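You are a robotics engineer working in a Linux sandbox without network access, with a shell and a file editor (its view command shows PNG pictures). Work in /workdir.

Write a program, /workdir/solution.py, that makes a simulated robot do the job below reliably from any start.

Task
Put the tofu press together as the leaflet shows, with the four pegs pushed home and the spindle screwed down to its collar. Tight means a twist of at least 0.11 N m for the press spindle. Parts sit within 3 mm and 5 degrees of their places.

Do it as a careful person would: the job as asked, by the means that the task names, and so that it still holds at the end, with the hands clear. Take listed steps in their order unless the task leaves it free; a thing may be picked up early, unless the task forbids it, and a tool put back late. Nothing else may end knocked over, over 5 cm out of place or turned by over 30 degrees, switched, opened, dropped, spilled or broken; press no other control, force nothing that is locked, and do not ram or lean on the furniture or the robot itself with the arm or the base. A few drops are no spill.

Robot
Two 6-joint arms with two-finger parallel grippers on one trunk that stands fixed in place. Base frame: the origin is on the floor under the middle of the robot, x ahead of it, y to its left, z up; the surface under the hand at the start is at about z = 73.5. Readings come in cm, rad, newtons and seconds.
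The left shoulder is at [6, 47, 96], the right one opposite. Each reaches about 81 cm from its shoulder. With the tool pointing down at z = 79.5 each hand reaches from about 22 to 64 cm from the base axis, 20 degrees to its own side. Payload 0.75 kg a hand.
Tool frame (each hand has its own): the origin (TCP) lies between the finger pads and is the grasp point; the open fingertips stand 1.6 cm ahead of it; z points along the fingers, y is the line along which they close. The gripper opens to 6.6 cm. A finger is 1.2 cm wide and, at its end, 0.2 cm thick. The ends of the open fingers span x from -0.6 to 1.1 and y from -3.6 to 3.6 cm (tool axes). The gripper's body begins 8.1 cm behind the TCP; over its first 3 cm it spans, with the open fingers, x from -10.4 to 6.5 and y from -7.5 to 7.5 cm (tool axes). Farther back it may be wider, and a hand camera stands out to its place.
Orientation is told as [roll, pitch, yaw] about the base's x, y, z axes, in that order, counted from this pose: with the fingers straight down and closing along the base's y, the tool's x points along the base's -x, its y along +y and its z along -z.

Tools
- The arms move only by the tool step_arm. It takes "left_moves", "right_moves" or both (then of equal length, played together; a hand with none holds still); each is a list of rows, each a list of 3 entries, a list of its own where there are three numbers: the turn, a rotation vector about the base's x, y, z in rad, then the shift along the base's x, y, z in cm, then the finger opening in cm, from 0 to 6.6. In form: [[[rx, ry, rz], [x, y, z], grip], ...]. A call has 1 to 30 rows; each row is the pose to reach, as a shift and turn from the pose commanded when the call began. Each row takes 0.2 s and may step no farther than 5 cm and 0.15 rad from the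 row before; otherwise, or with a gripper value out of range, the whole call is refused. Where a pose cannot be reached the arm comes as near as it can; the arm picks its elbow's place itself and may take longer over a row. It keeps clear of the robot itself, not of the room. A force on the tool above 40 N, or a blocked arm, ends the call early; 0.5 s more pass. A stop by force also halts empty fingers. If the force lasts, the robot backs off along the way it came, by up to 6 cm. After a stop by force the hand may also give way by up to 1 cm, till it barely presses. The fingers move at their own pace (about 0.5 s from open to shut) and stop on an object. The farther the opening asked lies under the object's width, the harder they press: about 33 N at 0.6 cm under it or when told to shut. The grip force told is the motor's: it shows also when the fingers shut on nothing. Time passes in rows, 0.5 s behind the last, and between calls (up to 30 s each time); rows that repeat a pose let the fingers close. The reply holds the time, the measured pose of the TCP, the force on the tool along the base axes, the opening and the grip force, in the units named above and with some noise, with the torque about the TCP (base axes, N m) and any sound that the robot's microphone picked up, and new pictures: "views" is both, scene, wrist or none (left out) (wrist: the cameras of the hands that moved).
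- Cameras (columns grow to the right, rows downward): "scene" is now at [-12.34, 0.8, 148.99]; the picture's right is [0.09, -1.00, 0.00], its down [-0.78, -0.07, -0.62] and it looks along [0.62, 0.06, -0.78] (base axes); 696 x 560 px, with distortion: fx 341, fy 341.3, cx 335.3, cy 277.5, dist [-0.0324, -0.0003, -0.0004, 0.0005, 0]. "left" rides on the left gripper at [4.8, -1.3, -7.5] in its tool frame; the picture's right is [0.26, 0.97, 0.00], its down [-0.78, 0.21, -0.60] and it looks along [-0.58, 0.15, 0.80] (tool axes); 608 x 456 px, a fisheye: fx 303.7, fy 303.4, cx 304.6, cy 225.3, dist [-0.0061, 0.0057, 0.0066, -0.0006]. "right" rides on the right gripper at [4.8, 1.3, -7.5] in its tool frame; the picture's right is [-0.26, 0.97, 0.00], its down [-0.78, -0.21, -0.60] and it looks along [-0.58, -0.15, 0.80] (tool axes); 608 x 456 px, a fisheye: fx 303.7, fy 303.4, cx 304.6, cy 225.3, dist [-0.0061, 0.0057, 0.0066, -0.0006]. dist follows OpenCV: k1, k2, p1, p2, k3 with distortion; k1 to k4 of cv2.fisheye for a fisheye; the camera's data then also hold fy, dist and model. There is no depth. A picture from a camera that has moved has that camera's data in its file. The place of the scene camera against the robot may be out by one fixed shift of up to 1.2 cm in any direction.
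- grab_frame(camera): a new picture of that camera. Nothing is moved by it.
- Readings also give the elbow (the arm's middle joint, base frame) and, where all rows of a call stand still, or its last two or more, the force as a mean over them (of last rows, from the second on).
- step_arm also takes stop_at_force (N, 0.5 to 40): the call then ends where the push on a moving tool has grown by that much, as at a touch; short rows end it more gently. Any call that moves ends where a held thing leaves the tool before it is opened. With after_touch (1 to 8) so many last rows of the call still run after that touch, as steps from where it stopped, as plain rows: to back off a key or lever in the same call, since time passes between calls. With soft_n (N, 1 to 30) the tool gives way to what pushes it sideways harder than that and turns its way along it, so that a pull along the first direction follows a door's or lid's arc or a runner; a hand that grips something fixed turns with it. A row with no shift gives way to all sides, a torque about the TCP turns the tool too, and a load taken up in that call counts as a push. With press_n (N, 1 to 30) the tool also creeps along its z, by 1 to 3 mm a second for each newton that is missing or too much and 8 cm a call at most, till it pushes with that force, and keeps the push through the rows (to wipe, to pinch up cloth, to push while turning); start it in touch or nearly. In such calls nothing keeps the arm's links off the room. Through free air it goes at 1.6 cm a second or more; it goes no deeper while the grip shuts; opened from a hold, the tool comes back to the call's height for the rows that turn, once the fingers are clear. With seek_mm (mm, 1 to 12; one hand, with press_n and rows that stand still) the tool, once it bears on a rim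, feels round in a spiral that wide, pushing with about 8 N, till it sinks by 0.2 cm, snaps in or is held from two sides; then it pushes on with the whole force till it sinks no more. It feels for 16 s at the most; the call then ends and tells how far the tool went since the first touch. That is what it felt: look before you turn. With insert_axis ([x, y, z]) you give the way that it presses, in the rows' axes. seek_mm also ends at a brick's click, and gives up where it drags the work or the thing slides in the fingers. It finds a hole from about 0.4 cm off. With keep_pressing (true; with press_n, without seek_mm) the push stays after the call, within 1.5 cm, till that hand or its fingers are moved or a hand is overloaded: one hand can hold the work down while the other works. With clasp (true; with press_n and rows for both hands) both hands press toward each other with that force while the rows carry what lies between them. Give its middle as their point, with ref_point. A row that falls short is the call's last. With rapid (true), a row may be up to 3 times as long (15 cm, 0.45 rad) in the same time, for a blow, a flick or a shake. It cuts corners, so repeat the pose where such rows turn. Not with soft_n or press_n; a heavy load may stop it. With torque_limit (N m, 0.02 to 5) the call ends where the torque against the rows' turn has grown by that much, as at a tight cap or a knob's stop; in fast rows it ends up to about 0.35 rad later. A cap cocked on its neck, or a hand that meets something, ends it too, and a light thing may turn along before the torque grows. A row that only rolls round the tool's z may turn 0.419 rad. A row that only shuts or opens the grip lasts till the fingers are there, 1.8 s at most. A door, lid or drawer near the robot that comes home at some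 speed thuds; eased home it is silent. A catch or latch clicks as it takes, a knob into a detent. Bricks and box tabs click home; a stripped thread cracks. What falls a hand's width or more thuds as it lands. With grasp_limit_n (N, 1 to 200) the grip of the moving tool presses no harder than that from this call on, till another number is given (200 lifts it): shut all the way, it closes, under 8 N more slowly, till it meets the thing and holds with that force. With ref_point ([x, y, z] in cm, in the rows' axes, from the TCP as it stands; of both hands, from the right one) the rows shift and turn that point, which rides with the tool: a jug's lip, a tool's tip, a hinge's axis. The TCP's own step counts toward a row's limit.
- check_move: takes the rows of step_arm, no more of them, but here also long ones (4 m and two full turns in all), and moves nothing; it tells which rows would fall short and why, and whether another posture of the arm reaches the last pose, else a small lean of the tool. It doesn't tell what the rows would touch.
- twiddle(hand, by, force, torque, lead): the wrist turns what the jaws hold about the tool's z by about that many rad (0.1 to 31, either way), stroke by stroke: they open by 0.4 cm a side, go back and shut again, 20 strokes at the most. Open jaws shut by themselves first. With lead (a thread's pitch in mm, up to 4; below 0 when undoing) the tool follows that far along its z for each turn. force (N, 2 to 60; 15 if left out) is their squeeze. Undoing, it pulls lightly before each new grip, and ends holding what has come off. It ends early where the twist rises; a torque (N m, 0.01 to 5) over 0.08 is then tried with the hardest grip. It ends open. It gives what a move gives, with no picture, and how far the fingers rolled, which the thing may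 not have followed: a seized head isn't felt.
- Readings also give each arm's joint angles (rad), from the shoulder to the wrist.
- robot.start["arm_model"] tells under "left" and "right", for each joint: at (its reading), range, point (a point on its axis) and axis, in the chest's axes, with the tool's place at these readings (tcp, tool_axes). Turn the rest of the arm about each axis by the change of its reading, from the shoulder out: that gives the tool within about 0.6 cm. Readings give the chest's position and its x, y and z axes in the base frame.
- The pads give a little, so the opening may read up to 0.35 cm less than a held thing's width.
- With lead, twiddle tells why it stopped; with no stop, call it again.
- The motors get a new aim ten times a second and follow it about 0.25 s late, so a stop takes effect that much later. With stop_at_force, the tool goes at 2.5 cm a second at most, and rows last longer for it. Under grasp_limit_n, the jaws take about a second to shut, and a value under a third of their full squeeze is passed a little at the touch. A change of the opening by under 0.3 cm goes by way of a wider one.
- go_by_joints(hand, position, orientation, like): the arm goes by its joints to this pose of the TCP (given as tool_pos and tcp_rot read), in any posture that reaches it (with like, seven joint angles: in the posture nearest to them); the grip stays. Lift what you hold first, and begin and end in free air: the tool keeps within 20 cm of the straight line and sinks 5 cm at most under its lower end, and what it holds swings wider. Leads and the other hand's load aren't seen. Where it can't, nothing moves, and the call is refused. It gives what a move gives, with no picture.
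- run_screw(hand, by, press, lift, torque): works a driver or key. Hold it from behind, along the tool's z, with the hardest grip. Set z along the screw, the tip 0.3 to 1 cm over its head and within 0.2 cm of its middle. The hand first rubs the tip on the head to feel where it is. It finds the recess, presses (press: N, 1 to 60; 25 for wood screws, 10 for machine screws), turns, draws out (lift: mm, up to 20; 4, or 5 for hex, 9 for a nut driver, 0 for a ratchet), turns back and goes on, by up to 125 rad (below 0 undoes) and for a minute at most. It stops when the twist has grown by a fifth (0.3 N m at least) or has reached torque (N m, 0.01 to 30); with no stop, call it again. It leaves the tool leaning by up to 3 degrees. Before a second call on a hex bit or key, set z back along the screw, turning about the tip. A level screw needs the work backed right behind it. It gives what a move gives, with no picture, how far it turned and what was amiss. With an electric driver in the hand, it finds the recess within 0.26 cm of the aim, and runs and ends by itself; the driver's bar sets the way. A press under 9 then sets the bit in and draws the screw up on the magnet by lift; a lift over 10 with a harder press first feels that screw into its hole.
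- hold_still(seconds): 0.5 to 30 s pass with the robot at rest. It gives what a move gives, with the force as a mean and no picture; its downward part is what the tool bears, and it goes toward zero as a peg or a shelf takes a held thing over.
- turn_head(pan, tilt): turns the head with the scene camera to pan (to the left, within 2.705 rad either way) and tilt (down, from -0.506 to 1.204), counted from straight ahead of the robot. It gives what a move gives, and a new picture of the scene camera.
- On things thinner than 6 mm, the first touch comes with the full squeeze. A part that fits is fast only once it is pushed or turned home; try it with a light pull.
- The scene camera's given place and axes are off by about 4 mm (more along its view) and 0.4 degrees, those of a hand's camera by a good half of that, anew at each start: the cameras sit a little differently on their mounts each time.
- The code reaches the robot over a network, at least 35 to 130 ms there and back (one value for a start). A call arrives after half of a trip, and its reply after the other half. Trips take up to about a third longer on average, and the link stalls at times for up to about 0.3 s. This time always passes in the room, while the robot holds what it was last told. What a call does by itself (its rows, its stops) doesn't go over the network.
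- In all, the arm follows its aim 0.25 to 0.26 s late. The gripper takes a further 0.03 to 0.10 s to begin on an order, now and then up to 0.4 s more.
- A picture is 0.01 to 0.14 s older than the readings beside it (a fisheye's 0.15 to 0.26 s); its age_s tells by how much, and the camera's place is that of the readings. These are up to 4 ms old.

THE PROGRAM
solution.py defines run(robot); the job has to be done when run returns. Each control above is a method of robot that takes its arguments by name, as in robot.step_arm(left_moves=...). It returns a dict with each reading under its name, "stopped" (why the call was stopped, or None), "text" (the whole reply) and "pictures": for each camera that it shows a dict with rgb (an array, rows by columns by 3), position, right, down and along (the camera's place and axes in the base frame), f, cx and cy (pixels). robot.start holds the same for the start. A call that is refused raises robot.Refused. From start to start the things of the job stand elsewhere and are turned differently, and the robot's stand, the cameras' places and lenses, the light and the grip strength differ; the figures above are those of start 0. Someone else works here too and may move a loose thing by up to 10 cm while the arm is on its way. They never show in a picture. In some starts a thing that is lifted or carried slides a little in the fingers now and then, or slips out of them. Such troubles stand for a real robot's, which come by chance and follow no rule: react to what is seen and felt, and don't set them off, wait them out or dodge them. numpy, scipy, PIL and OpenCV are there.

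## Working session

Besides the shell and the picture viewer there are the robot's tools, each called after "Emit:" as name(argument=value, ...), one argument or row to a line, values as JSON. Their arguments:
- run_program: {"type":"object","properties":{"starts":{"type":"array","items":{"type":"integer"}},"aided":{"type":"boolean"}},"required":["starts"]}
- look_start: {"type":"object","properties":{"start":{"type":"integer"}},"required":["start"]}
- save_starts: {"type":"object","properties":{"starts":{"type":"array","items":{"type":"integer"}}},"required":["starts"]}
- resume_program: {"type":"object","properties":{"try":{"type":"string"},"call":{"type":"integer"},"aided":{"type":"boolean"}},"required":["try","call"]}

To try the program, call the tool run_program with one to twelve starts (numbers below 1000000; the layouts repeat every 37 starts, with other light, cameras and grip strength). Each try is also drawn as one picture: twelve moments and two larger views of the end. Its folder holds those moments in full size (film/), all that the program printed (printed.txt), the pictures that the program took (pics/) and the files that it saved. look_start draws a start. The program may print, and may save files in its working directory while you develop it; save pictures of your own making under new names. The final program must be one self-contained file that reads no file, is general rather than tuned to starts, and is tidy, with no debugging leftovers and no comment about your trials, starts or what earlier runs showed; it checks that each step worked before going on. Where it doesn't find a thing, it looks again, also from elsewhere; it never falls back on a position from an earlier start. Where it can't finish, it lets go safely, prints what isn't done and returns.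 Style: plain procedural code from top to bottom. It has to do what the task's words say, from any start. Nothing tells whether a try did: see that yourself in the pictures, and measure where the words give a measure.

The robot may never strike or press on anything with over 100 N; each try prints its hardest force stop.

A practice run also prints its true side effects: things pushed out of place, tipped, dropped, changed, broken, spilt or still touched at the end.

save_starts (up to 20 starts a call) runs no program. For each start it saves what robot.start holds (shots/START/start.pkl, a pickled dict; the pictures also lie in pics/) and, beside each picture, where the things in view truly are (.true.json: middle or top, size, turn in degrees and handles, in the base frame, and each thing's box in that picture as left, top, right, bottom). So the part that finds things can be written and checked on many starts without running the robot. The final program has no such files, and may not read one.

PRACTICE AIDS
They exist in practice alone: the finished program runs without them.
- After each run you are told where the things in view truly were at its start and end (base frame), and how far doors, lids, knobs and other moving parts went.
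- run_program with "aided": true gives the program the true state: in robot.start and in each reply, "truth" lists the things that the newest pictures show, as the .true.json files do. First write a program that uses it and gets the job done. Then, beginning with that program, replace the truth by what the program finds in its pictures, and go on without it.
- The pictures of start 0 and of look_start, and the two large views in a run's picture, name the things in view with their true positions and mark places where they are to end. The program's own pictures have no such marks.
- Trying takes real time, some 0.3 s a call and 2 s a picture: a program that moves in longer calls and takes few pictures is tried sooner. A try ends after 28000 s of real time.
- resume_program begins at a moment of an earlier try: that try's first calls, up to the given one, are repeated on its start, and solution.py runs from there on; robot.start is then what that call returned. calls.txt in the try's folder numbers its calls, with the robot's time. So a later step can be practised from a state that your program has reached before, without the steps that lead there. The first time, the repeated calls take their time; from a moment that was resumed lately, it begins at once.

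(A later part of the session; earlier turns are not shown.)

View /workdir/dev/a.png

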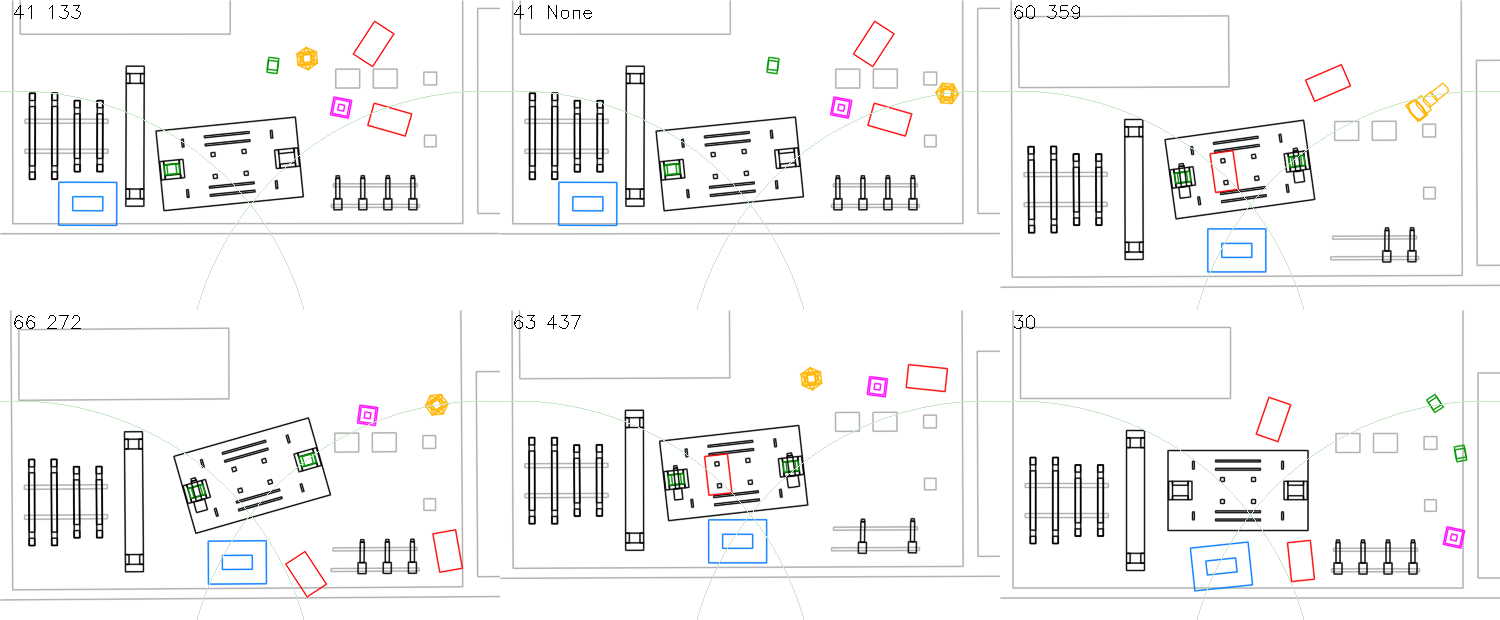

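```bash
cd /workdir; wc -l src/*.py; cat src/10_math.py src/20_models.py src/30_state.py
```

```text
  169 src/10_math.py
  161 src/20_models.py
  140 src/30_state.py
  215 src/40_vision.py
  183 src/45_search.py
  397 src/50_plan.py
  168 src/60_motion.py
  109 src/65_look.py
  559 src/70_task.py
 2101 total
"""Put the tofu press together in the order of its leaflet.

Every part, both hands and the three cameras are nodes of one pose estimate. Pictures correct
it by matching the edges of solid models, and each grasp, handover and insertion is planned
from it and then checked against new pictures. Lengths are in cm, angles in rad, and poses are
4 x 4 matrices.
"""
import cv2
import numpy as np
from scipy.sparse.csgraph import dijkstra
from scipy.spatial.transform import Rotation

HANDS = ("left", "right")
OTHER = {"left": "right", "right": "left"}
SIDE = {"left": 1, "right": -1}
BOTH = (-1, 1)
X, Y, Z = 0, 1, 2
PI = np.pi
EYE = np.eye(4)
UP = np.array([0.0, 0.0, 1.0])
TABLE_HEIGHT = 73.5
RANDOM = np.random.default_rng(0)
inv = np.linalg.inv


# ---------------------------------------------------------------- poses

def norm(v):
    return np.sqrt(np.einsum("...i,...i", v, v))


def unit(v):
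    return v / (norm(v)[..., None] + 1e-12)


def shift(p):
    p = np.asarray(p, float)
    pose = np.zeros(p.shape[:-1] + (4, 4)) + EYE
    pose[..., :3, 3] = p
    return pose


def turn(axis, angle):
    pose = np.zeros(np.shape(angle) + (4, 4)) + EYE
    i, j = (axis + 1) % 3, (axis + 2) % 3
    pose[..., i, i] = pose[..., j, j] = np.cos(angle)
    pose[..., j, i] = np.sin(angle)
    pose[..., i, j] = -np.sin(angle)
    return pose


def turns(count):
    """Evenly spaced turns about z."""
    return turn(Z, np.arange(count) * 2 * PI / count)


def at(pose, points):
    """Points carried by one pose or by each of many."""
    return points @ np.swapaxes(pose[..., :3, :3], -1, -2) + pose[..., None, :3, 3]


def from_step(step):
    """The pose given by a shift and a rotation vector."""
    step = np.array(step, float)
    pose = shift(step[..., :3])
    pose[..., :3, :3] = Rotation.from_rotvec(step[..., 3:]).as_matrix()
    return pose


def to_step(pose):
    return np.concatenate([pose[..., :3, 3], Rotation.from_matrix(pose[..., :3, :3]).as_rotvec()], -1)


def adjoint(pose):
    """Maps a small step in a pose's own axes to the same step in its parent's axes."""
    axes, out = pose[:3, :3], np.zeros((6, 6))
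    out[:3, :3] = out[3:, 3:] = axes
    out[:3, 3:] = np.cross(pose[:3, 3], axes.T).T
    return out


def grid(*ranges):
    return np.stack(np.meshgrid(*ranges, indexing="ij"), -1).reshape(-1, len(ranges))


# ---------------------------------------------------------------- the arms

JOINT_AXES = (Z, Y, Y, Z, Y, Z)
UPPER_ARM, FOREARM, WRIST_TO_TCP = (6.0, 0.0, 30.0), 30.0, 19.97
JOINT_LOW = np.array([-2.0, -1.2, 0.42, -2.8, 0.22, -2.9])
JOINT_HIGH = np.array([2.0, 1.22, 2.7, 2.8, 2.12, 2.9])
JOINT_STOPS = np.array([3.05, 1.22, 3.1, 3.05, 2.19, 3.05])
PAD, FINGERTIP = (0.3, 0.0, 0.6), (0.3, 0.0, 1.6)


def shoulder(hand):
    return np.array([6.0, 47.0 * SIDE[hand], 96.0])


def arm_frames(hand, q):
    """The poses of the six joints and of the tool."""
    none = (0, 0, 0)
    pose, frames = shift(shoulder(hand)), []
    for k, link in enumerate((none, none, UPPER_ARM, (0, 0, FOREARM), none, none)):
        pose = pose @ shift(link) @ turn(JOINT_AXES[k], q[..., k])
        frames.append(pose)
    return frames + [pose @ shift((0, 0, WRIST_TO_TCP))]


def tool_pose(hand, q):
    return arm_frames(hand, q)[-1]


def joints_for(hand, pose):
    """Joint angles, elbow up, for tool poses; a pose too far away gets an elbow out of range."""
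    wrist = pose[..., :3, 3] - WRIST_TO_TCP * pose[..., :3, 2] - shoulder(hand)
    upper, crank = np.hypot(UPPER_ARM[X], UPPER_ARM[Z]), np.arctan2(UPPER_ARM[X], UPPER_ARM[Z])
    bend = np.arccos(np.clip((norm(wrist) ** 2 - upper ** 2 - FOREARM ** 2) / (2 * upper * FOREARM), -1, 1))
    lean = np.arctan2(norm(wrist[..., :2]), wrist[..., Z])
    lean = lean - np.arctan2(FOREARM * np.sin(bend), upper + FOREARM * np.cos(bend))
    waist = np.arctan2(wrist[..., Y], wrist[..., X])
    rest = turn(Y, -lean - bend) @ turn(Z, -waist) @ pose
    return np.stack([waist, lean - crank, bend + crank, np.arctan2(rest[..., 1, 2], rest[..., 0, 2]),
                     np.arccos(np.clip(rest[..., 2, 2], -1, 1)), np.arctan2(rest[..., 2, 1], -rest[..., 2, 0])], -1)


def leeway(q):
    """How far a posture is from the nearest joint limit."""
    return np.minimum(q - JOINT_LOW, JOINT_HIGH - q).min(-1)


def finger_balls():
    """Balls (x, y, z, radius) that fill the finger whose pad lies in the plane y = 0."""
    balls = []
    for z in (1.45, 1.1, 0.7, 0.2, -0.4, -1.1, -1.9, -2.9, -4.0, -5.4):
        inner, outer = max(0, -0.13 * z), min(0.92 - 0.43 * z, 2.9)
        radius = (outer - inner) / 2
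        back, front = min(-0.5, -0.62 + 0.35 * z) + 0.6 * radius, 1.27 - 0.24 * z - 0.6 * radius
        balls += [(x, inner + radius, z, radius) for x in np.linspace(back, front, 4)]
    return np.array(balls + [(x, 1.9, -7.2, 1.6) for x in (-1.4, 1.4)])


def body_balls(hand):
    """Balls that fill the gripper's rail, motor, bracket and camera."""
    rail = [(x, y, -9.6, 2.0) for x in (-1.2, 1.2) for y in np.linspace(-6.2, 6.2, 6)]
    motor = [(-1.0, 0, -13.0, 3.8), (-0.5, 0, -16.5, 3.8)]
    bracket = [(-5.5, 0, -12.5, 2.0)] + [(x, y, -12.2, 2.8) for x in (-8.0, -9.6) for y in (-0.8, 0.8)]
    return np.array(rail + motor + bracket + [(5.3, -1.4 * SIDE[hand], -8.3, 1.8)])


FINGER_BALLS = finger_balls()
HAND_BALLS = {hand: np.vstack([FINGER_BALLS, FINGER_BALLS * [1, -1, 1, 1], body_balls(hand)]) for hand in HANDS}


def hand_balls(hand, opening):
    """Centres, in the tool's axes, and radii of the hand's balls at one or many openings."""
    balls = HAND_BALLS[hand]
    jaw = np.sign(balls[:, :3]) * [0, 0.5, 0] * (np.arange(len(balls)) < 2 * len(FINGER_BALLS))[:, None]
    return balls[:, :3] + np.multiply.outer(opening, jaw), balls[:, 3]


def arm_balls(hand, q, opening):
    """Centres and radii of balls that fill the arm and the hand at one or many postures."""
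    frames, (centres, radii) = arm_frames(hand, q), hand_balls(hand, opening)
    upper, fore = np.linspace((0, 0, 16), (3, 0, 30), 3), np.linspace((0, 0, 0), (0, 0, FOREARM), 9)
    centres = np.concatenate([at(frames[1], upper), at(frames[2], fore), at(frames[6], centres)], -2)
    return centres, np.r_[[5.5] * len(upper), [4.5] * len(fore), radii]


# ---------------------------------------------------------------- solid models

UNKNOWN, BLUE, WHITE, PALE, RED, DARK = range(6)
# Per material: log red/blue, log red/green, and log brightness against the mat's.
COLOURS = np.array([[0, 0, 0], [-0.5, -0.24, 0], [0, 0, 0.3], [0.4, 0.14, 0.2], [0.61, 0.3, -0.4], [0.3, 0.21, -0.5]])

PLATE, SOCKET_X, SOCKET_TOP, SLAT_X, LONG_Y, SHORT_X = 2.0, 11.54, 5.6, 3.11, 5.07, 6.54
SHOULDER_Z, LOWER_HOLE, UPPER_HOLE, BEAM_TOP = 13.0, 2.03, 15.75, 2.2
PEG_SHANK, THREAD_Z, COLLAR_Z, KNOB_Z, KNOB_TOP, KNOB_FLATS, KNOB_WIDTH = 4.6, 3.05, 5.1, 6.6, 8.45, 3.88, 4.3


def box(x, y, low, high, length, width, material, rotation=EYE):
    half = np.array([length, width, high - low]) / 2
    return shift((x, y, (low + high) / 2)) @ rotation, half, False, material


def post(x, y, low, high, radius, material):
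    return shift((x, y, (low + high) / 2)), np.array([radius, radius, (high - low) / 2]), True, material


def ring(centre, radius, rotation=EYE):
    """Points and directions along the rim of a hole."""
    rim = shift(centre) @ rotation @ turns(max(8, int(22 * radius))) @ shift((radius, 0, 0))
    return rim[:, :3, 3], rim[:, :3, Y]


def material_at(solids, points):
    found = np.full(len(points), -1)
    for frame, half, is_round, material in solids:
        u = np.abs(at(inv(frame), points)) / half
        found[(u.max(1) <= 1) & (norm(u[:, :2]) * is_round <= 1)] = material
    return found


def solid_edges(half, is_round):
    """Points on a solid's edges, with the edges' directions and the normals of both faces."""
    edges, axes = [], np.eye(3)
    if is_round:
        for end in BOTH:
            points, along = ring((0, 0, end * half[Z]), half[X])
            edges.append((points, along, unit(points * [1, 1, 0]), unit(points * [0, 0, 1])))
    else:
        for k, a, b in grid(range(3), BOTH, BOTH):
            one, two = a * axes[k - 1], b * axes[k - 2]
            count = int(np.clip(half[k] / 0.17, 1, 24))
            points = (np.linspace(-1, 1, 2 * count + 1)[1::2, None] * axes[k] + one + two) * half
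            edges.append(np.broadcast_arrays(points, axes[k], one, two))
    return [np.vstack(column) for column in zip(*edges)]


def shape(solids, rings=(), scenery=()):
    """A model: its solids, its outer edges, and points that fill it. Scenery gives no edges."""
    edges = list(rings)
    for frame, half, is_round, material in solids:
        points, along, one, two = solid_edges(half, is_round)
        beside = [material_at(solids, at(frame, points + 0.01 * way)) for way in (one + two, one - two, two - one)]
        outer = (np.array(beside) != material).all(0)
        edges.append((at(frame, points[outer]), along[outer] @ frame[:3, :3].T))
    points, along = (np.vstack(column) for column in zip(*edges))
    cloud = RANDOM.uniform(points.min(0), points.max(0), (3000, 3))
    cloud = cloud[material_at(solids, cloud) >= 0][:240]
    frames, half, is_round, material = (np.array(column) for column in zip(*solids, *scenery))
    return dict(frames=frames, half=half, round=is_round, material=material, points=points, along=along,
                cloud=cloud, cloud_material=material_at(solids, cloud))


def mat_shape():
    """The work mat, from the middle of its top, with the fixtures on and around it."""
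    scenery = [box(7.5, -8.5, -5, -1.2, 75, 130, PALE), box(-5.5, -62.5, -1.2, 6.5, 41, 29, UNKNOWN),
               box(17.0, 22.5, -1.8, 28, 0.5, 42, UNKNOWN, turn(Y, 0.48)), box(37, -53, -1.2, 9, 18, 28, UNKNOWN)]
    scenery += [box(0, 59, -1.2, 70, 120, 2, UNKNOWN)]
    fixtures = [box(-24.47, -27.5, 0, 1.4, 0.6, 17.6, WHITE), box(-20.35, -27.5, 0, 1.8, 0.6, 16.8, WHITE)]
    fixtures += [box(x, 34.25, 0, 1.8, 0.8, 16.6, WHITE) for x in (-13.5, -7.5)]
    fixtures += [box(1, y, 0, 1.8, 3.78, 4.78, WHITE) for y in (-22, -29.5)]
    fixtures += [post(1, -38.5, 0, 1.8, 1.28, WHITE), post(-11.5, -38.5, 0, 1.3, 1.16, WHITE)]
    return shape([box(0, 0, -1.2, 0, 56, 90, BLUE)] + fixtures[4:], scenery=scenery + fixtures[:4])


def bed_shape():
    solids, rings = [box(0, 0, 0, PLATE, 28, 16, PALE)], []
    for a, b in grid(BOTH, BOTH):
        solids += [box(a * SOCKET_X + b * 1.945, 0, PLATE, SOCKET_TOP, 0.77, 3.68, RED),
                   box(a * SOCKET_X, b * 1.45, PLATE, SOCKET_TOP, 3.12, 0.78, RED),
                   box(0, a * LONG_Y + b * 0.82, PLATE, PLATE + 0.67, 9, 0.35, RED),
                   box(a * 8.92, b * LONG_Y, PLATE, PLATE + 0.67, 0.35, 1.56, RED),
                   post(a * SLAT_X, b * 2.2, PLATE, PLATE + 1.02, 0.39, RED)]
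        rings.append(ring((a * SOCKET_X, b * 1.84, PLATE + LOWER_HOLE), 0.45, turn(X, PI / 2)))
    return shape(solids, rings)


def upright_shape():
    return shape([box(0, 0, 0, SHOULDER_Z, 3, 2, RED), box(0, 0, SHOULDER_Z, 17.6, 1.8, 2, RED)],
                 [ring((0, y, z), 0.45, turn(X, PI / 2)) for y in BOTH for z in (LOWER_HOLE, UPPER_HOLE)])


def beam_shape():
    solids, end = [box(0, 0, 0, BEAM_TOP, 2 * SOCKET_X - 1.95, 3.6, RED)], 14 - SOCKET_X - 0.975
    solids += [box(a * (14 - end / 2), 0, 0, BEAM_TOP, end, 3.6, RED) for a in BOTH]
    solids += [box(a * SOCKET_X, b * 1.4325, 0, BEAM_TOP, 1.95, 0.735, RED) for a in BOTH for b in BOTH]
    return shape(solids, [ring((0, 0, z), 0.97) for z in (0, BEAM_TOP)])


def slat_shape():
    drains = [ring((x, y, 1.6), 0.18) for x in (-1.4, 1.4) for y in (-3, -1.5, 0, 1.5, 3)]
    return shape([box(0, 0, 0, 1.6, 4.6, 7.8, PALE)], drains + [ring((0, y, 1.6), 0.455) for y in (-2.2, 2.2)])


def side_shape(length, notch, notch_low):
    """A side of the mould, with two notches through its upper or its lower half."""
    end = length / 2 - notch - 0.61
    return shape([box(0, 0, 3 - notch_low, 6 - notch_low, length, 1.1, PALE),
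                  box(0, 0, notch_low, notch_low + 3, 2 * notch - 1.22, 1.1, PALE)]
                 + [box(a * (length - end) / 2, 0, notch_low, notch_low + 3, end, 1.1, PALE) for a in BOTH])


def spindle_shape():
    knob = [box(0, 0, KNOB_Z, KNOB_TOP, KNOB_FLATS / 3 ** 0.5, KNOB_FLATS, RED, third) for third in turns(3)]
    return shape([post(0, 0, 0, THREAD_Z, 0.75, RED), post(0, 0, THREAD_Z, COLLAR_Z, 0.85, RED),
                  post(0, 0, COLLAR_Z, KNOB_Z, 1.31, RED)] + knob)


SHAPES = {
    "mat": mat_shape(), "bed": bed_shape(), "upright": upright_shape(), "beam": beam_shape(), "slat": slat_shape(),
    "long side": side_shape(17.2, SHORT_X, 3), "short side": side_shape(14.2, LONG_Y, 0), "spindle": spindle_shape(),
    "lid": shape([box(0, 0, 0, 1.1, 11.6, 8.6, PALE), box(0, 0, 1.1, 5.2, 6, 2.8, RED)], [ring((0, 0, 5.2), 0.67)]),
    "block": shape([post(0, 0, 0, 1, 0.59, RED), post(0, 0, 1, 3.7, 1.8, RED), post(0, 0, 3.7, 4, 1.5, RED)]),
    "peg": shape([post(0, 0, 0, 0.5, 0.32, DARK), post(0, 0, 0.5, PEG_SHANK, 0.4, DARK),
                  post(0, 0, PEG_SHANK, 6.8, 0.8, DARK)]),
}
# Per kind of part, largest first: how many there are, how many turns about z leave it the same,
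# and the turns by which it can rest on a flat surface, the usual one first.
ON_FACE = [turn(X, PI / 2)]
KINDS = {
    "bed": (1, 2, [EYE]),
    "beam": (1, 2, [EYE] + ON_FACE),
    "long side": (2, 2, [EYE] + ON_FACE),
    "short side": (2, 2, [EYE] + ON_FACE),
    "lid": (1, 2, [EYE, turn(X, 2.19)]),
    "upright": (2, 2, [EYE, turn(Y, PI / 2)] + ON_FACE),
    "slat": (2, 2, [EYE, turn(Y, PI / 2)]),
    "spindle": (1, 24, [EYE, turn(X, PI), turn(X, 1.39)]),
    "block": (1, 24, [EYE, turn(X, PI), turn(X, 0.69)] + ON_FACE),
    "peg": (4, 24, [turn(X, 1.48)]),
}
PARTS = {f"{kind} {k + 1}" if count > 1 else kind: kind for kind, (count, _, _) in KINDS.items() for k in range(count)}
# Where the racks on the mat hold their parts.
RACK_SLOTS = {
    "short side": [shift((-10.5, y, 0.3)) for y in (27.5, 32)],
    "long side": [shift((-10.5, y, 0.3)) for y in (36.5, 41)],
    "peg": [shift((-18.4, y, 1.7)) @ turn(Y, -PI / 2) for y in (-20, -25, -30, -35)],
}


def model(name):
    return SHAPES[PARTS.get(name, name)]


def symmetries(name):
    return turns(KINDS[PARTS[name]][1])


# ---------------------------------------------------------------- the pose estimate

# A node has a pose in its parent's axes and six slots in the covariance. A hand hangs on its
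# arm's joint readings plus their unknown offsets; its own pose is the small error left over.
NAMES = [hand + end for hand in HANDS for end in (" joints", "", " camera")] + ["scene camera", "mat", *PARTS]
SLOTS = {name: slice(6 * k, 6 * k + 6) for k, name in enumerate(NAMES)}
SIZE = 6 * len(NAMES)
COVARIANCE = np.zeros((SIZE, SIZE))
PARENT, LOCAL = {}, {}
ARMS = {hand: {} for hand in HANDS}
WANDER = np.array([0.12, 0.12, 0.12, 0.0035, 0.0035, 0.0035])
SLIP = np.array([0.1, 0.01, 0.1, 0.003, 0.03, 0.003])
JOLT = np.array([0.1, 0.1, 0.1, 0.02, 0.02, 0.02])


def locate(name):
    """A node's pose in the base frame, and how that pose moves with the estimate's slots."""
    slope = np.zeros((6, SIZE))
    if name is None:
        return EYE, slope
    if name.endswith("joints"):
        hand = name.split()[0]
        frames = arm_frames(hand, ARMS[hand]["read"] + LOCAL[name])
        axes = np.array([frame[:3, axis] for frame, axis in zip(frames, JOINT_AXES)])
        slope[:, SLOTS[name]] = np.hstack([np.cross([frame[:3, 3] for frame in frames[:6]], axes), axes]).T
        return frames[6], slope
    pose, slope = locate(PARENT[name])
    pose = pose @ LOCAL[name]
    slope[:, SLOTS[name]] = adjoint(pose)
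    return pose, slope


def pose_of(name):
    return locate(name)[0]


def relative(name, base):
    """A node's pose in another's axes, and how it moves in its own axes with the slots."""
    (pose, slope), (base_pose, base_slope) = locate(name), locate(base)
    return inv(base_pose) @ pose, adjoint(inv(pose)) @ (slope - base_slope)


def posture(hand):
    return joints_for(hand, pose_of(hand))


def bodies():
    return [name for name in ("mat", *PARTS) if name in PARENT]


def held_by(hand):
    return next((name for name in PARTS if PARENT.get(name) == hand), None)


def nudge(step):
    for name in PARENT:
        part = step[SLOTS[name]]
        if part.any():
            LOCAL[name] = LOCAL[name] + part if name.endswith("joints") else LOCAL[name] @ from_step(part)


def loosen(name, spread, frame=None):
    """Add uncertainty to a node, along and about the axes of a frame (its own by default)."""
    carry = np.eye(6) if frame is None else adjoint(inv(pose_of(name)) @ frame)
    COVARIANCE[SLOTS[name], SLOTS[name]] += (carry * np.square(spread)) @ carry.T


def put(name, parent, pose, spread):
    """Start a node afresh at a pose in the base frame, uncertain along the base's axes."""
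    PARENT[name], LOCAL[name] = parent, inv(pose_of(parent)) @ pose
    COVARIANCE[SLOTS[name]] = COVARIANCE[:, SLOTS[name]] = 0
    loosen(name, spread, shift(pose[:3, 3]))


def attach(name, parent):
    """Let a part ride on another node from now on."""
    change = np.eye(SIZE)
    LOCAL[name], change[SLOTS[name]] = relative(name, parent)
    PARENT[name] = parent
    COVARIANCE[:] = change @ COVARIANCE @ change.T


def constrain(name, base, expected, spread):
    """Take in that a node is at an expected pose in another's axes, within a spread."""
    pose, slope = relative(name, base)
    gain = COVARIANCE @ slope.T @ inv(slope @ COVARIANCE @ slope.T + np.diag(np.square(spread)))
    nudge(gain @ to_step(inv(pose) @ expected))
    COVARIANCE[:] -= gain @ slope @ COVARIANCE


def wander(hand, amount):
    """Forget part of what is known of a hand's leftover error, as its arm has moved."""
    keep = np.exp(-amount)
    LOCAL[hand] = from_step(keep * to_step(LOCAL[hand]))
    COVARIANCE[SLOTS[hand]] *= keep
    COVARIANCE[:, SLOTS[hand]] *= keep
    loosen(hand, WANDER * np.sqrt(1 - keep ** 2))


def may_slip(hand, amount):
    """Allow for a hand's load having slid or turned between the pads."""
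    if held_by(hand):
        loosen(held_by(hand), amount * SLIP, pose_of(hand) @ shift(PAD))


def remember():
    return dict(PARENT), dict(LOCAL), COVARIANCE.copy()


def restore(state):
    PARENT.clear()
    PARENT.update(state[0])
    LOCAL.update(state[1])
    COVARIANCE[:] = state[2]


def read_joints(reply, hand):
    roll, pitch, yaw = reply[hand + "_tcp_rot"]
    pose = shift(reply[hand + "_tool_pos"]) @ turn(Z, yaw) @ turn(Y, pitch) @ turn(X, roll) @ turn(Y, PI)
    return joints_for(hand, pose)


def stated_pose(picture):
    pose = shift(picture["position"])
    pose[:3, :3] = np.transpose([picture["right"], picture["down"], picture["along"]])
    return from_step(to_step(pose))


def begin_estimate(start):
    PARENT.clear()
    COVARIANCE[:] = 0
    for hand in HANDS:
        joints, read = hand + " joints", read_joints(start, hand)
        ARMS[hand].update(read=read, width=start[hand + "_grip_width"])
        PARENT[joints], LOCAL[joints] = None, np.zeros(6)
        COVARIANCE[SLOTS[joints], SLOTS[joints]] = np.diag(np.square([0.025, 0.015, 0.015, 0.05, 0.03, 0.04]))
        put(hand, joints, tool_pose(hand, read), WANDER)
        put(hand + " camera", hand, stated_pose(start["pictures"][hand]), [0.25] * 3 + [0.005] * 3)
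```

```bash
cd /workdir; cat src/60_motion.py src/65_look.py
```

```text
# ---------------------------------------------------------------- moving

# A joint stands off its command by a sag, plus a band of friction against the way it last moved.
SAG = np.array([0, -0.010, -0.003, 0, -0.002, 0])
BAND = np.array([0.004, 0.011, 0.008, 0.003, 0.002, 0.0045])
STRIDE = 1.1


def begin_arms():
    for arm in ARMS.values():
        arm.update(command=arm["read"] + SAG, sag=SAG.copy(), way=np.zeros(6), grip=WIDE)


def take_readings(reply):
    """Bring the estimate up to a reply's readings, and notice a part that has left a hand."""
    for hand, arm in ARMS.items():
        read = read_joints(reply, hand)
        wander(hand, 1.5 * norm((read - arm["read"]) * JOINT_PACE))
        arm.update(read=read, width=reply[hand + "_grip_width"])
    for hand, arm in ARMS.items():
        name = held_by(hand)
        if name and arm["width"] < max(0.2, arm["holding"] - 1.6):
            del PARENT[name]
            raise RuntimeError(f"the {PARTS[name]} has slipped out of the {hand} hand")


def rows_for(hand, commands):
    """The rows of one call through joint commands."""
    start, poses = tool_pose(hand, ARMS[hand]["command"]), tool_pose(hand, commands)
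    turned = Rotation.from_matrix(poses[:, :3, :3] @ start[:3, :3].T).as_rotvec()
    return [[a, b, float(ARMS[hand]["grip"])] for a, b in zip(turned.tolist(), (poses - start)[:, :3, 3].tolist())]


def row_count(hand, start, end, stride, swing):
    """How many rows a straight move of the joints takes at a stride in cm and a swing in rad."""
    poses = tool_pose(hand, np.linspace(start, end, 9))
    steps = to_step(inv(poses[:-1]) @ poses[1:])
    return int(8 * max(norm(steps[:, :3]).max() / stride, norm(steps[:, 3:]).max() / swing)) + 1


def send(robot, commands, **options):
    """One call that takes each given hand through its joint commands."""
    reply = robot.step_arm(**{hand + "_moves": rows_for(hand, some) for hand, some in commands.items()}, **options)
    for hand, arm in ARMS.items():
        if reply["stopped"] or hand in commands and "out of reach" in reply["text"]:
            arm.update(command=read_joints(reply, hand), way=np.zeros(6))
        elif hand in commands:
            arm["command"] = commands[hand][-1]
    take_readings(reply)
    return reply


def follow(robot, hand, path, learning=0.8, **options):
    """Move an arm through postures, a row each, leading every joint by its sag and its friction.

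    In free air a share of what it misses by is learnt as sag. A move that may touch learns
    nothing, and tells whether it was stopped.
    """
    arm = ARMS[hand]
    last, way, commands = arm["read"], np.zeros(6), [arm["command"]]
    for wanted in np.array(path) - posture(hand) + arm["read"]:
        moves = np.abs(wanted - last) > 0.0012
        way, last = np.where(moves, np.sign(wanted - last), way), np.where(moves, wanted, last)
        command = np.clip(wanted + arm["sag"] + BAND * way, JOINT_LOW - 0.12, JOINT_STOPS)
        commands += list(np.linspace(commands[-1], command, row_count(hand, commands[-1], command, 4.7, 0.14) + 1)[1:])
    for some in np.split(np.array(commands[1:]), range(30, len(commands) - 1, 30)):
        arm["way"] = way
        stopped = send(robot, {hand: some}, **options)["stopped"]
        if stopped and learning:
            raise RuntimeError(f"the {hand} arm was stopped: {stopped}")
        if stopped:
            return True
    arm["sag"] += learning * np.abs(arm["way"]) * (arm["command"] - arm["read"] - arm["sag"] - BAND * way)
    return False


def glide(robot, hand, tool, stride=1.2, learning=0.5):
    """Move the tool straight to a pose."""
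    start = pose_of(hand)
    step = to_step(inv(start) @ tool)
    count = int(max(norm(step[:3]), 10 * norm(step[3:])) / stride) + 1
    path = joints_for(hand, start @ from_step(np.outer(np.arange(1, count + 1) / count, step)))
    if leeway(path).min() < -0.1:
        raise RuntimeError(f"the {hand} arm cannot reach")
    return follow(robot, hand, path, learning)


def run_up(hand, tool, heading, pivot):
    """Postures two strides and one stride before a pose, at it, and one stride on along a heading.

    The tool tips a little about the pivot on the way, so that the elbow keeps sliding.
    """
    wrist = tool[:3, 3] - WRIST_TO_TCP * tool[:3, Z]
    outward = unit(wrist - shoulder(hand))
    lever, stretch = np.cross(wrist - pivot, outward), heading @ outward
    tipping = lever / (lever @ lever + 60) * (0 if stretch > 0.3 else min(0, -0.3 - 0.5 * stretch))
    strides = from_step(np.outer((-1, 0, 1), np.r_[STRIDE * heading, tipping]))
    before, there, beyond = joints_for(hand, shift(pivot) @ strides @ shift(-pivot) @ tool)
    if leeway(there) < -0.1:
        raise RuntimeError(f"the {hand} arm cannot reach")
    step = np.copysign(np.maximum(np.abs(there - before), 0.005), there - before)
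    return np.array([there - 2 * step, there - step, there, beyond])


def settle(robot, hand, tool, heading, within, points=(PAD,), attempts=4):
    """Come to a pose, by the same run-up every time, until given points of the tool are read to be there."""
    wanted = at(tool, np.array(points))
    path = run_up(hand, tool, heading, wanted.mean(0))[[0, 0, 1, 2]]
    for attempt, learning in enumerate((0.7, 0.6, 0.4, 0.3)[:attempts]):
        follow(robot, hand, path, learning)
        if off_line(at(pose_of(hand), np.array(points)) - wanted, heading) < within * (1 + attempt / 6):
            break


def off_line(errors, heading):
    """The largest of some errors, with their parts along a heading counting a third."""
    return norm(errors - np.outer(errors @ heading, heading) * 2 / 3).max()


def rest(robot, hand, rows=1):
    return send(robot, {hand: np.tile(ARMS[hand]["command"], (rows, 1))})["stopped"]


def set_grip(robot, hand, opening):
    ARMS[hand]["grip"] = opening
    if rest(robot, hand, 2):
        rest(robot, hand, 2)


def get_clear(robot, hand, ways):
    """Draw a hand and its load straight away from what is near, along the freest of the given ways."""
    distances = np.arange(0, 12.1, 0.5)
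    tools = shift(np.multiply.outer(distances, ways)) @ pose_of(hand)
    q = joints_for(hand, tools)
    gaps = np.minimum(2, room(hand, q, ARMS[hand]["width"]))
    merit = gaps + np.cumsum(np.minimum(gaps - gaps[0].clip(max=0), 0) - 9 * (leeway(q) < -0.07), 0)
    k, way = np.unravel_index(np.argmax(merit - 0.03 * distances[:, None]), merit.shape)
    if k:
        glide(robot, hand, tools[k, way], learning=0)


def parking(hand):
    return np.array([-0.25 * SIDE[hand], -0.5, 1.7, 0, 1.7, 0])


def travel(robot, hand, goal, opening=WIDE):
    """Take an arm to a posture by a clear route, sending the other away if it is in the way."""
    arm, other = ARMS[hand], OTHER[hand]
    if norm(goal - posture(hand)) < 0.01 and (held_by(hand) or arm["grip"] == opening):
        return
    size = arm["width"] if held_by(hand) else max(opening, arm["width"])
    crowded = not held_by(other) and room(hand, goal, size) < min(1.5, room(hand, goal, size, []))
    nodes = None if crowded else route(hand, goal, size)
    if nodes is None and not held_by(other) and norm(goal - parking(hand)) > 0:
        travel(robot, other, parking(other))
    for _ in range(2):
        nodes = route(hand, goal, size) if nodes is None else nodes
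    if nodes is None:
        raise RuntimeError(f"the {hand} arm finds no clear way")
    path = [nodes[0]]
    for node in nodes[1:]:
        path += list(np.linspace(path[-1], node, row_count(hand, path[-1], node, 3.9, 0.125) + 1)[1:])
    if not held_by(hand):
        arm["grip"] = opening
    may_slip(hand, 1)
    follow(robot, hand, [0.65 * path[0] + 0.35 * path[1], *path[1:-1], 0.3 * path[-2] + 0.7 * path[-1], path[-1]])


# ---------------------------------------------------------------- looking

def is_seen(quality, name):
    return name in quality and quality[name][0] > 10 and quality[name][1] > 0.5


def slipped_poses(name, widely):
    """Poses to which a held part may have sunk or swung between the pads."""
    pad = pose_of(PARENT[name]) @ shift(PAD)
    sinking = np.r_[unit(-pad[Z, :3] * [1, 0, 1]), 0, 0, 0]
    steps = [np.outer(np.arange(-0.8, 3, 0.4), sinking), np.outer((-0.2, -0.12, -0.06, 0.06, 0.12, 0.2), np.eye(6)[4])]
    if widely:
        steps += [np.outer(RANDOM.uniform(0, 2.5, 60), sinking) + RANDOM.normal(size=(60, 6)) * SLIP * [2, 1, 2, 1, 8, 1],
                  RANDOM.normal(size=(60, 6)) * SLIP * [7, 5, 7, 5, 8, 5]]
    return pad @ from_step(np.vstack(steps)) @ inv(pad) @ pose_of(name)


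def regain(name, pictures):
    """Find a part again that may not be where it was thought to be; True if it is found elsewhere."""
    pose, parent = pose_of(name), PARENT[name]
    if parent in HANDS:
        may_slip(parent, 2)
        present = fit_from(pictures, name, [pose])
        return fit_from(pictures, name, [pose_of(name), *slipped_poses(name, present < 0.5)]) > 0.47
    spread = RESTING if parent == "mat" else 3 * JOLT
    loosen(name, spread, shift(pose[:3, 3]))
    if fit_from(pictures, name, [pose, *jiggle(np.tile(pose, (8, 1, 1)), spread)]) > 0.5:
        return True
    return parent == "mat" and find(name, pictures, True) and is_seen(fit(pictures, [name]), name)


def look(robot, cameras=HANDS, doubted=None):
    """Take pictures and correct the estimate by them; returns them and how well each body matched."""
    rest(robot, "left")
    pictures = [prepare(robot.grab_frame(camera=camera)["pictures"][camera], camera) for camera in cameras]
    for hand in HANDS:
        wander(hand, 0.03)
        may_slip(hand, 0.15)
    for name in bodies()[1:]:
        loosen(name, JOLT / 12)
    before, changed = remember(), False
    quality = fit(pictures, bodies())
    for name in bodies()[1:]:
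        if quality[name][0] > 20 and (name == doubted or not is_seen(quality, name)):
            fitted = remember()
            if regain(name, pictures):
                before[1][name], changed = LOCAL[name], True
                before[2][SLOTS[name], SLOTS[name]] += np.diag(np.square(2 * JOLT))
            else:
                restore(fitted)
    if changed:
        restore(before)
        quality = fit(pictures, bodies())
    return [pin(picture) for picture in pictures], quality


def look_at(robot, hand, points, distance, across=None):
    """Bring a free hand's camera to where it looks down on some points."""
    q = plan_view(hand, [points], [distance, 1.2 * distance], (0.1, 0.35, 0.6, 0.85), [], across)
    if q is not None:
        travel(robot, hand, q)


def survey(robot, names, any_way=False):
    """Look the whole mat over, from above and with both hands, and find the named parts on it."""
    for hand in HANDS:
        travel(robot, hand, parking(hand))
    pictures = look(robot, ["scene"])[0]
    for hand, x, y in (("left", -10, 25), ("right", -12, -28), ("right", 8, -22), ("left", -4, 0)):
        patch = grid(np.linspace(-14, 14, 8), np.linspace(-18, 18, 10), [2]) + (x, y, 0)
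        look_at(robot, hand, at(pose_of("mat"), patch), 36)
        pictures += look(robot, [hand])[0]
    for name in names:
        PARENT.pop(name, None)
    for name in names:
        if not find_in_rack(name, pictures) and not find(name, pictures, any_way):
            find(name, pictures, True)
    fit(pictures, bodies())


def get_bearings(robot):
    """Find the mat and the large parts with the scene camera, and both hands by those."""
    for hand in HANDS:
        start = posture(hand)
        above = start - [0, 0.2, 0, 0, 0, 0]
        follow(robot, hand, [above, parking(hand)])
    for pan, tilt in ((0, 0.85), (0.15, 0.75), (-0.15, 0.95)):
        reply = robot.turn_head(pan=pan, tilt=tilt)
        take_readings(reply)
        for name in bodies():
            del PARENT[name]
        put("scene camera", None, stated_pose(reply["pictures"]["scene"]), [0.7] * 3 + [0.008] * 3)
        picture = prepare(reply["pictures"]["scene"], "scene")
        if find_mat(picture):
            for name in sorted(PARTS, reverse=True):
                find_in_rack(name, [picture])
            if find("bed", [picture]):
                break
    else:
        raise RuntimeError("the bed is not to be seen")
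    for name in ("beam", "lid"):
        find(name, [picture])
    fit([picture], bodies())
    for hand in HANDS:
        look_at(robot, hand, at(pose_of("bed"), model("bed")["points"][::4]) + (0, 8 * SIDE[hand], 0), 42)
        rest(robot, hand)
        find_hand(hand, prepare(robot.grab_frame(camera=hand)["pictures"][hand], hand))
```

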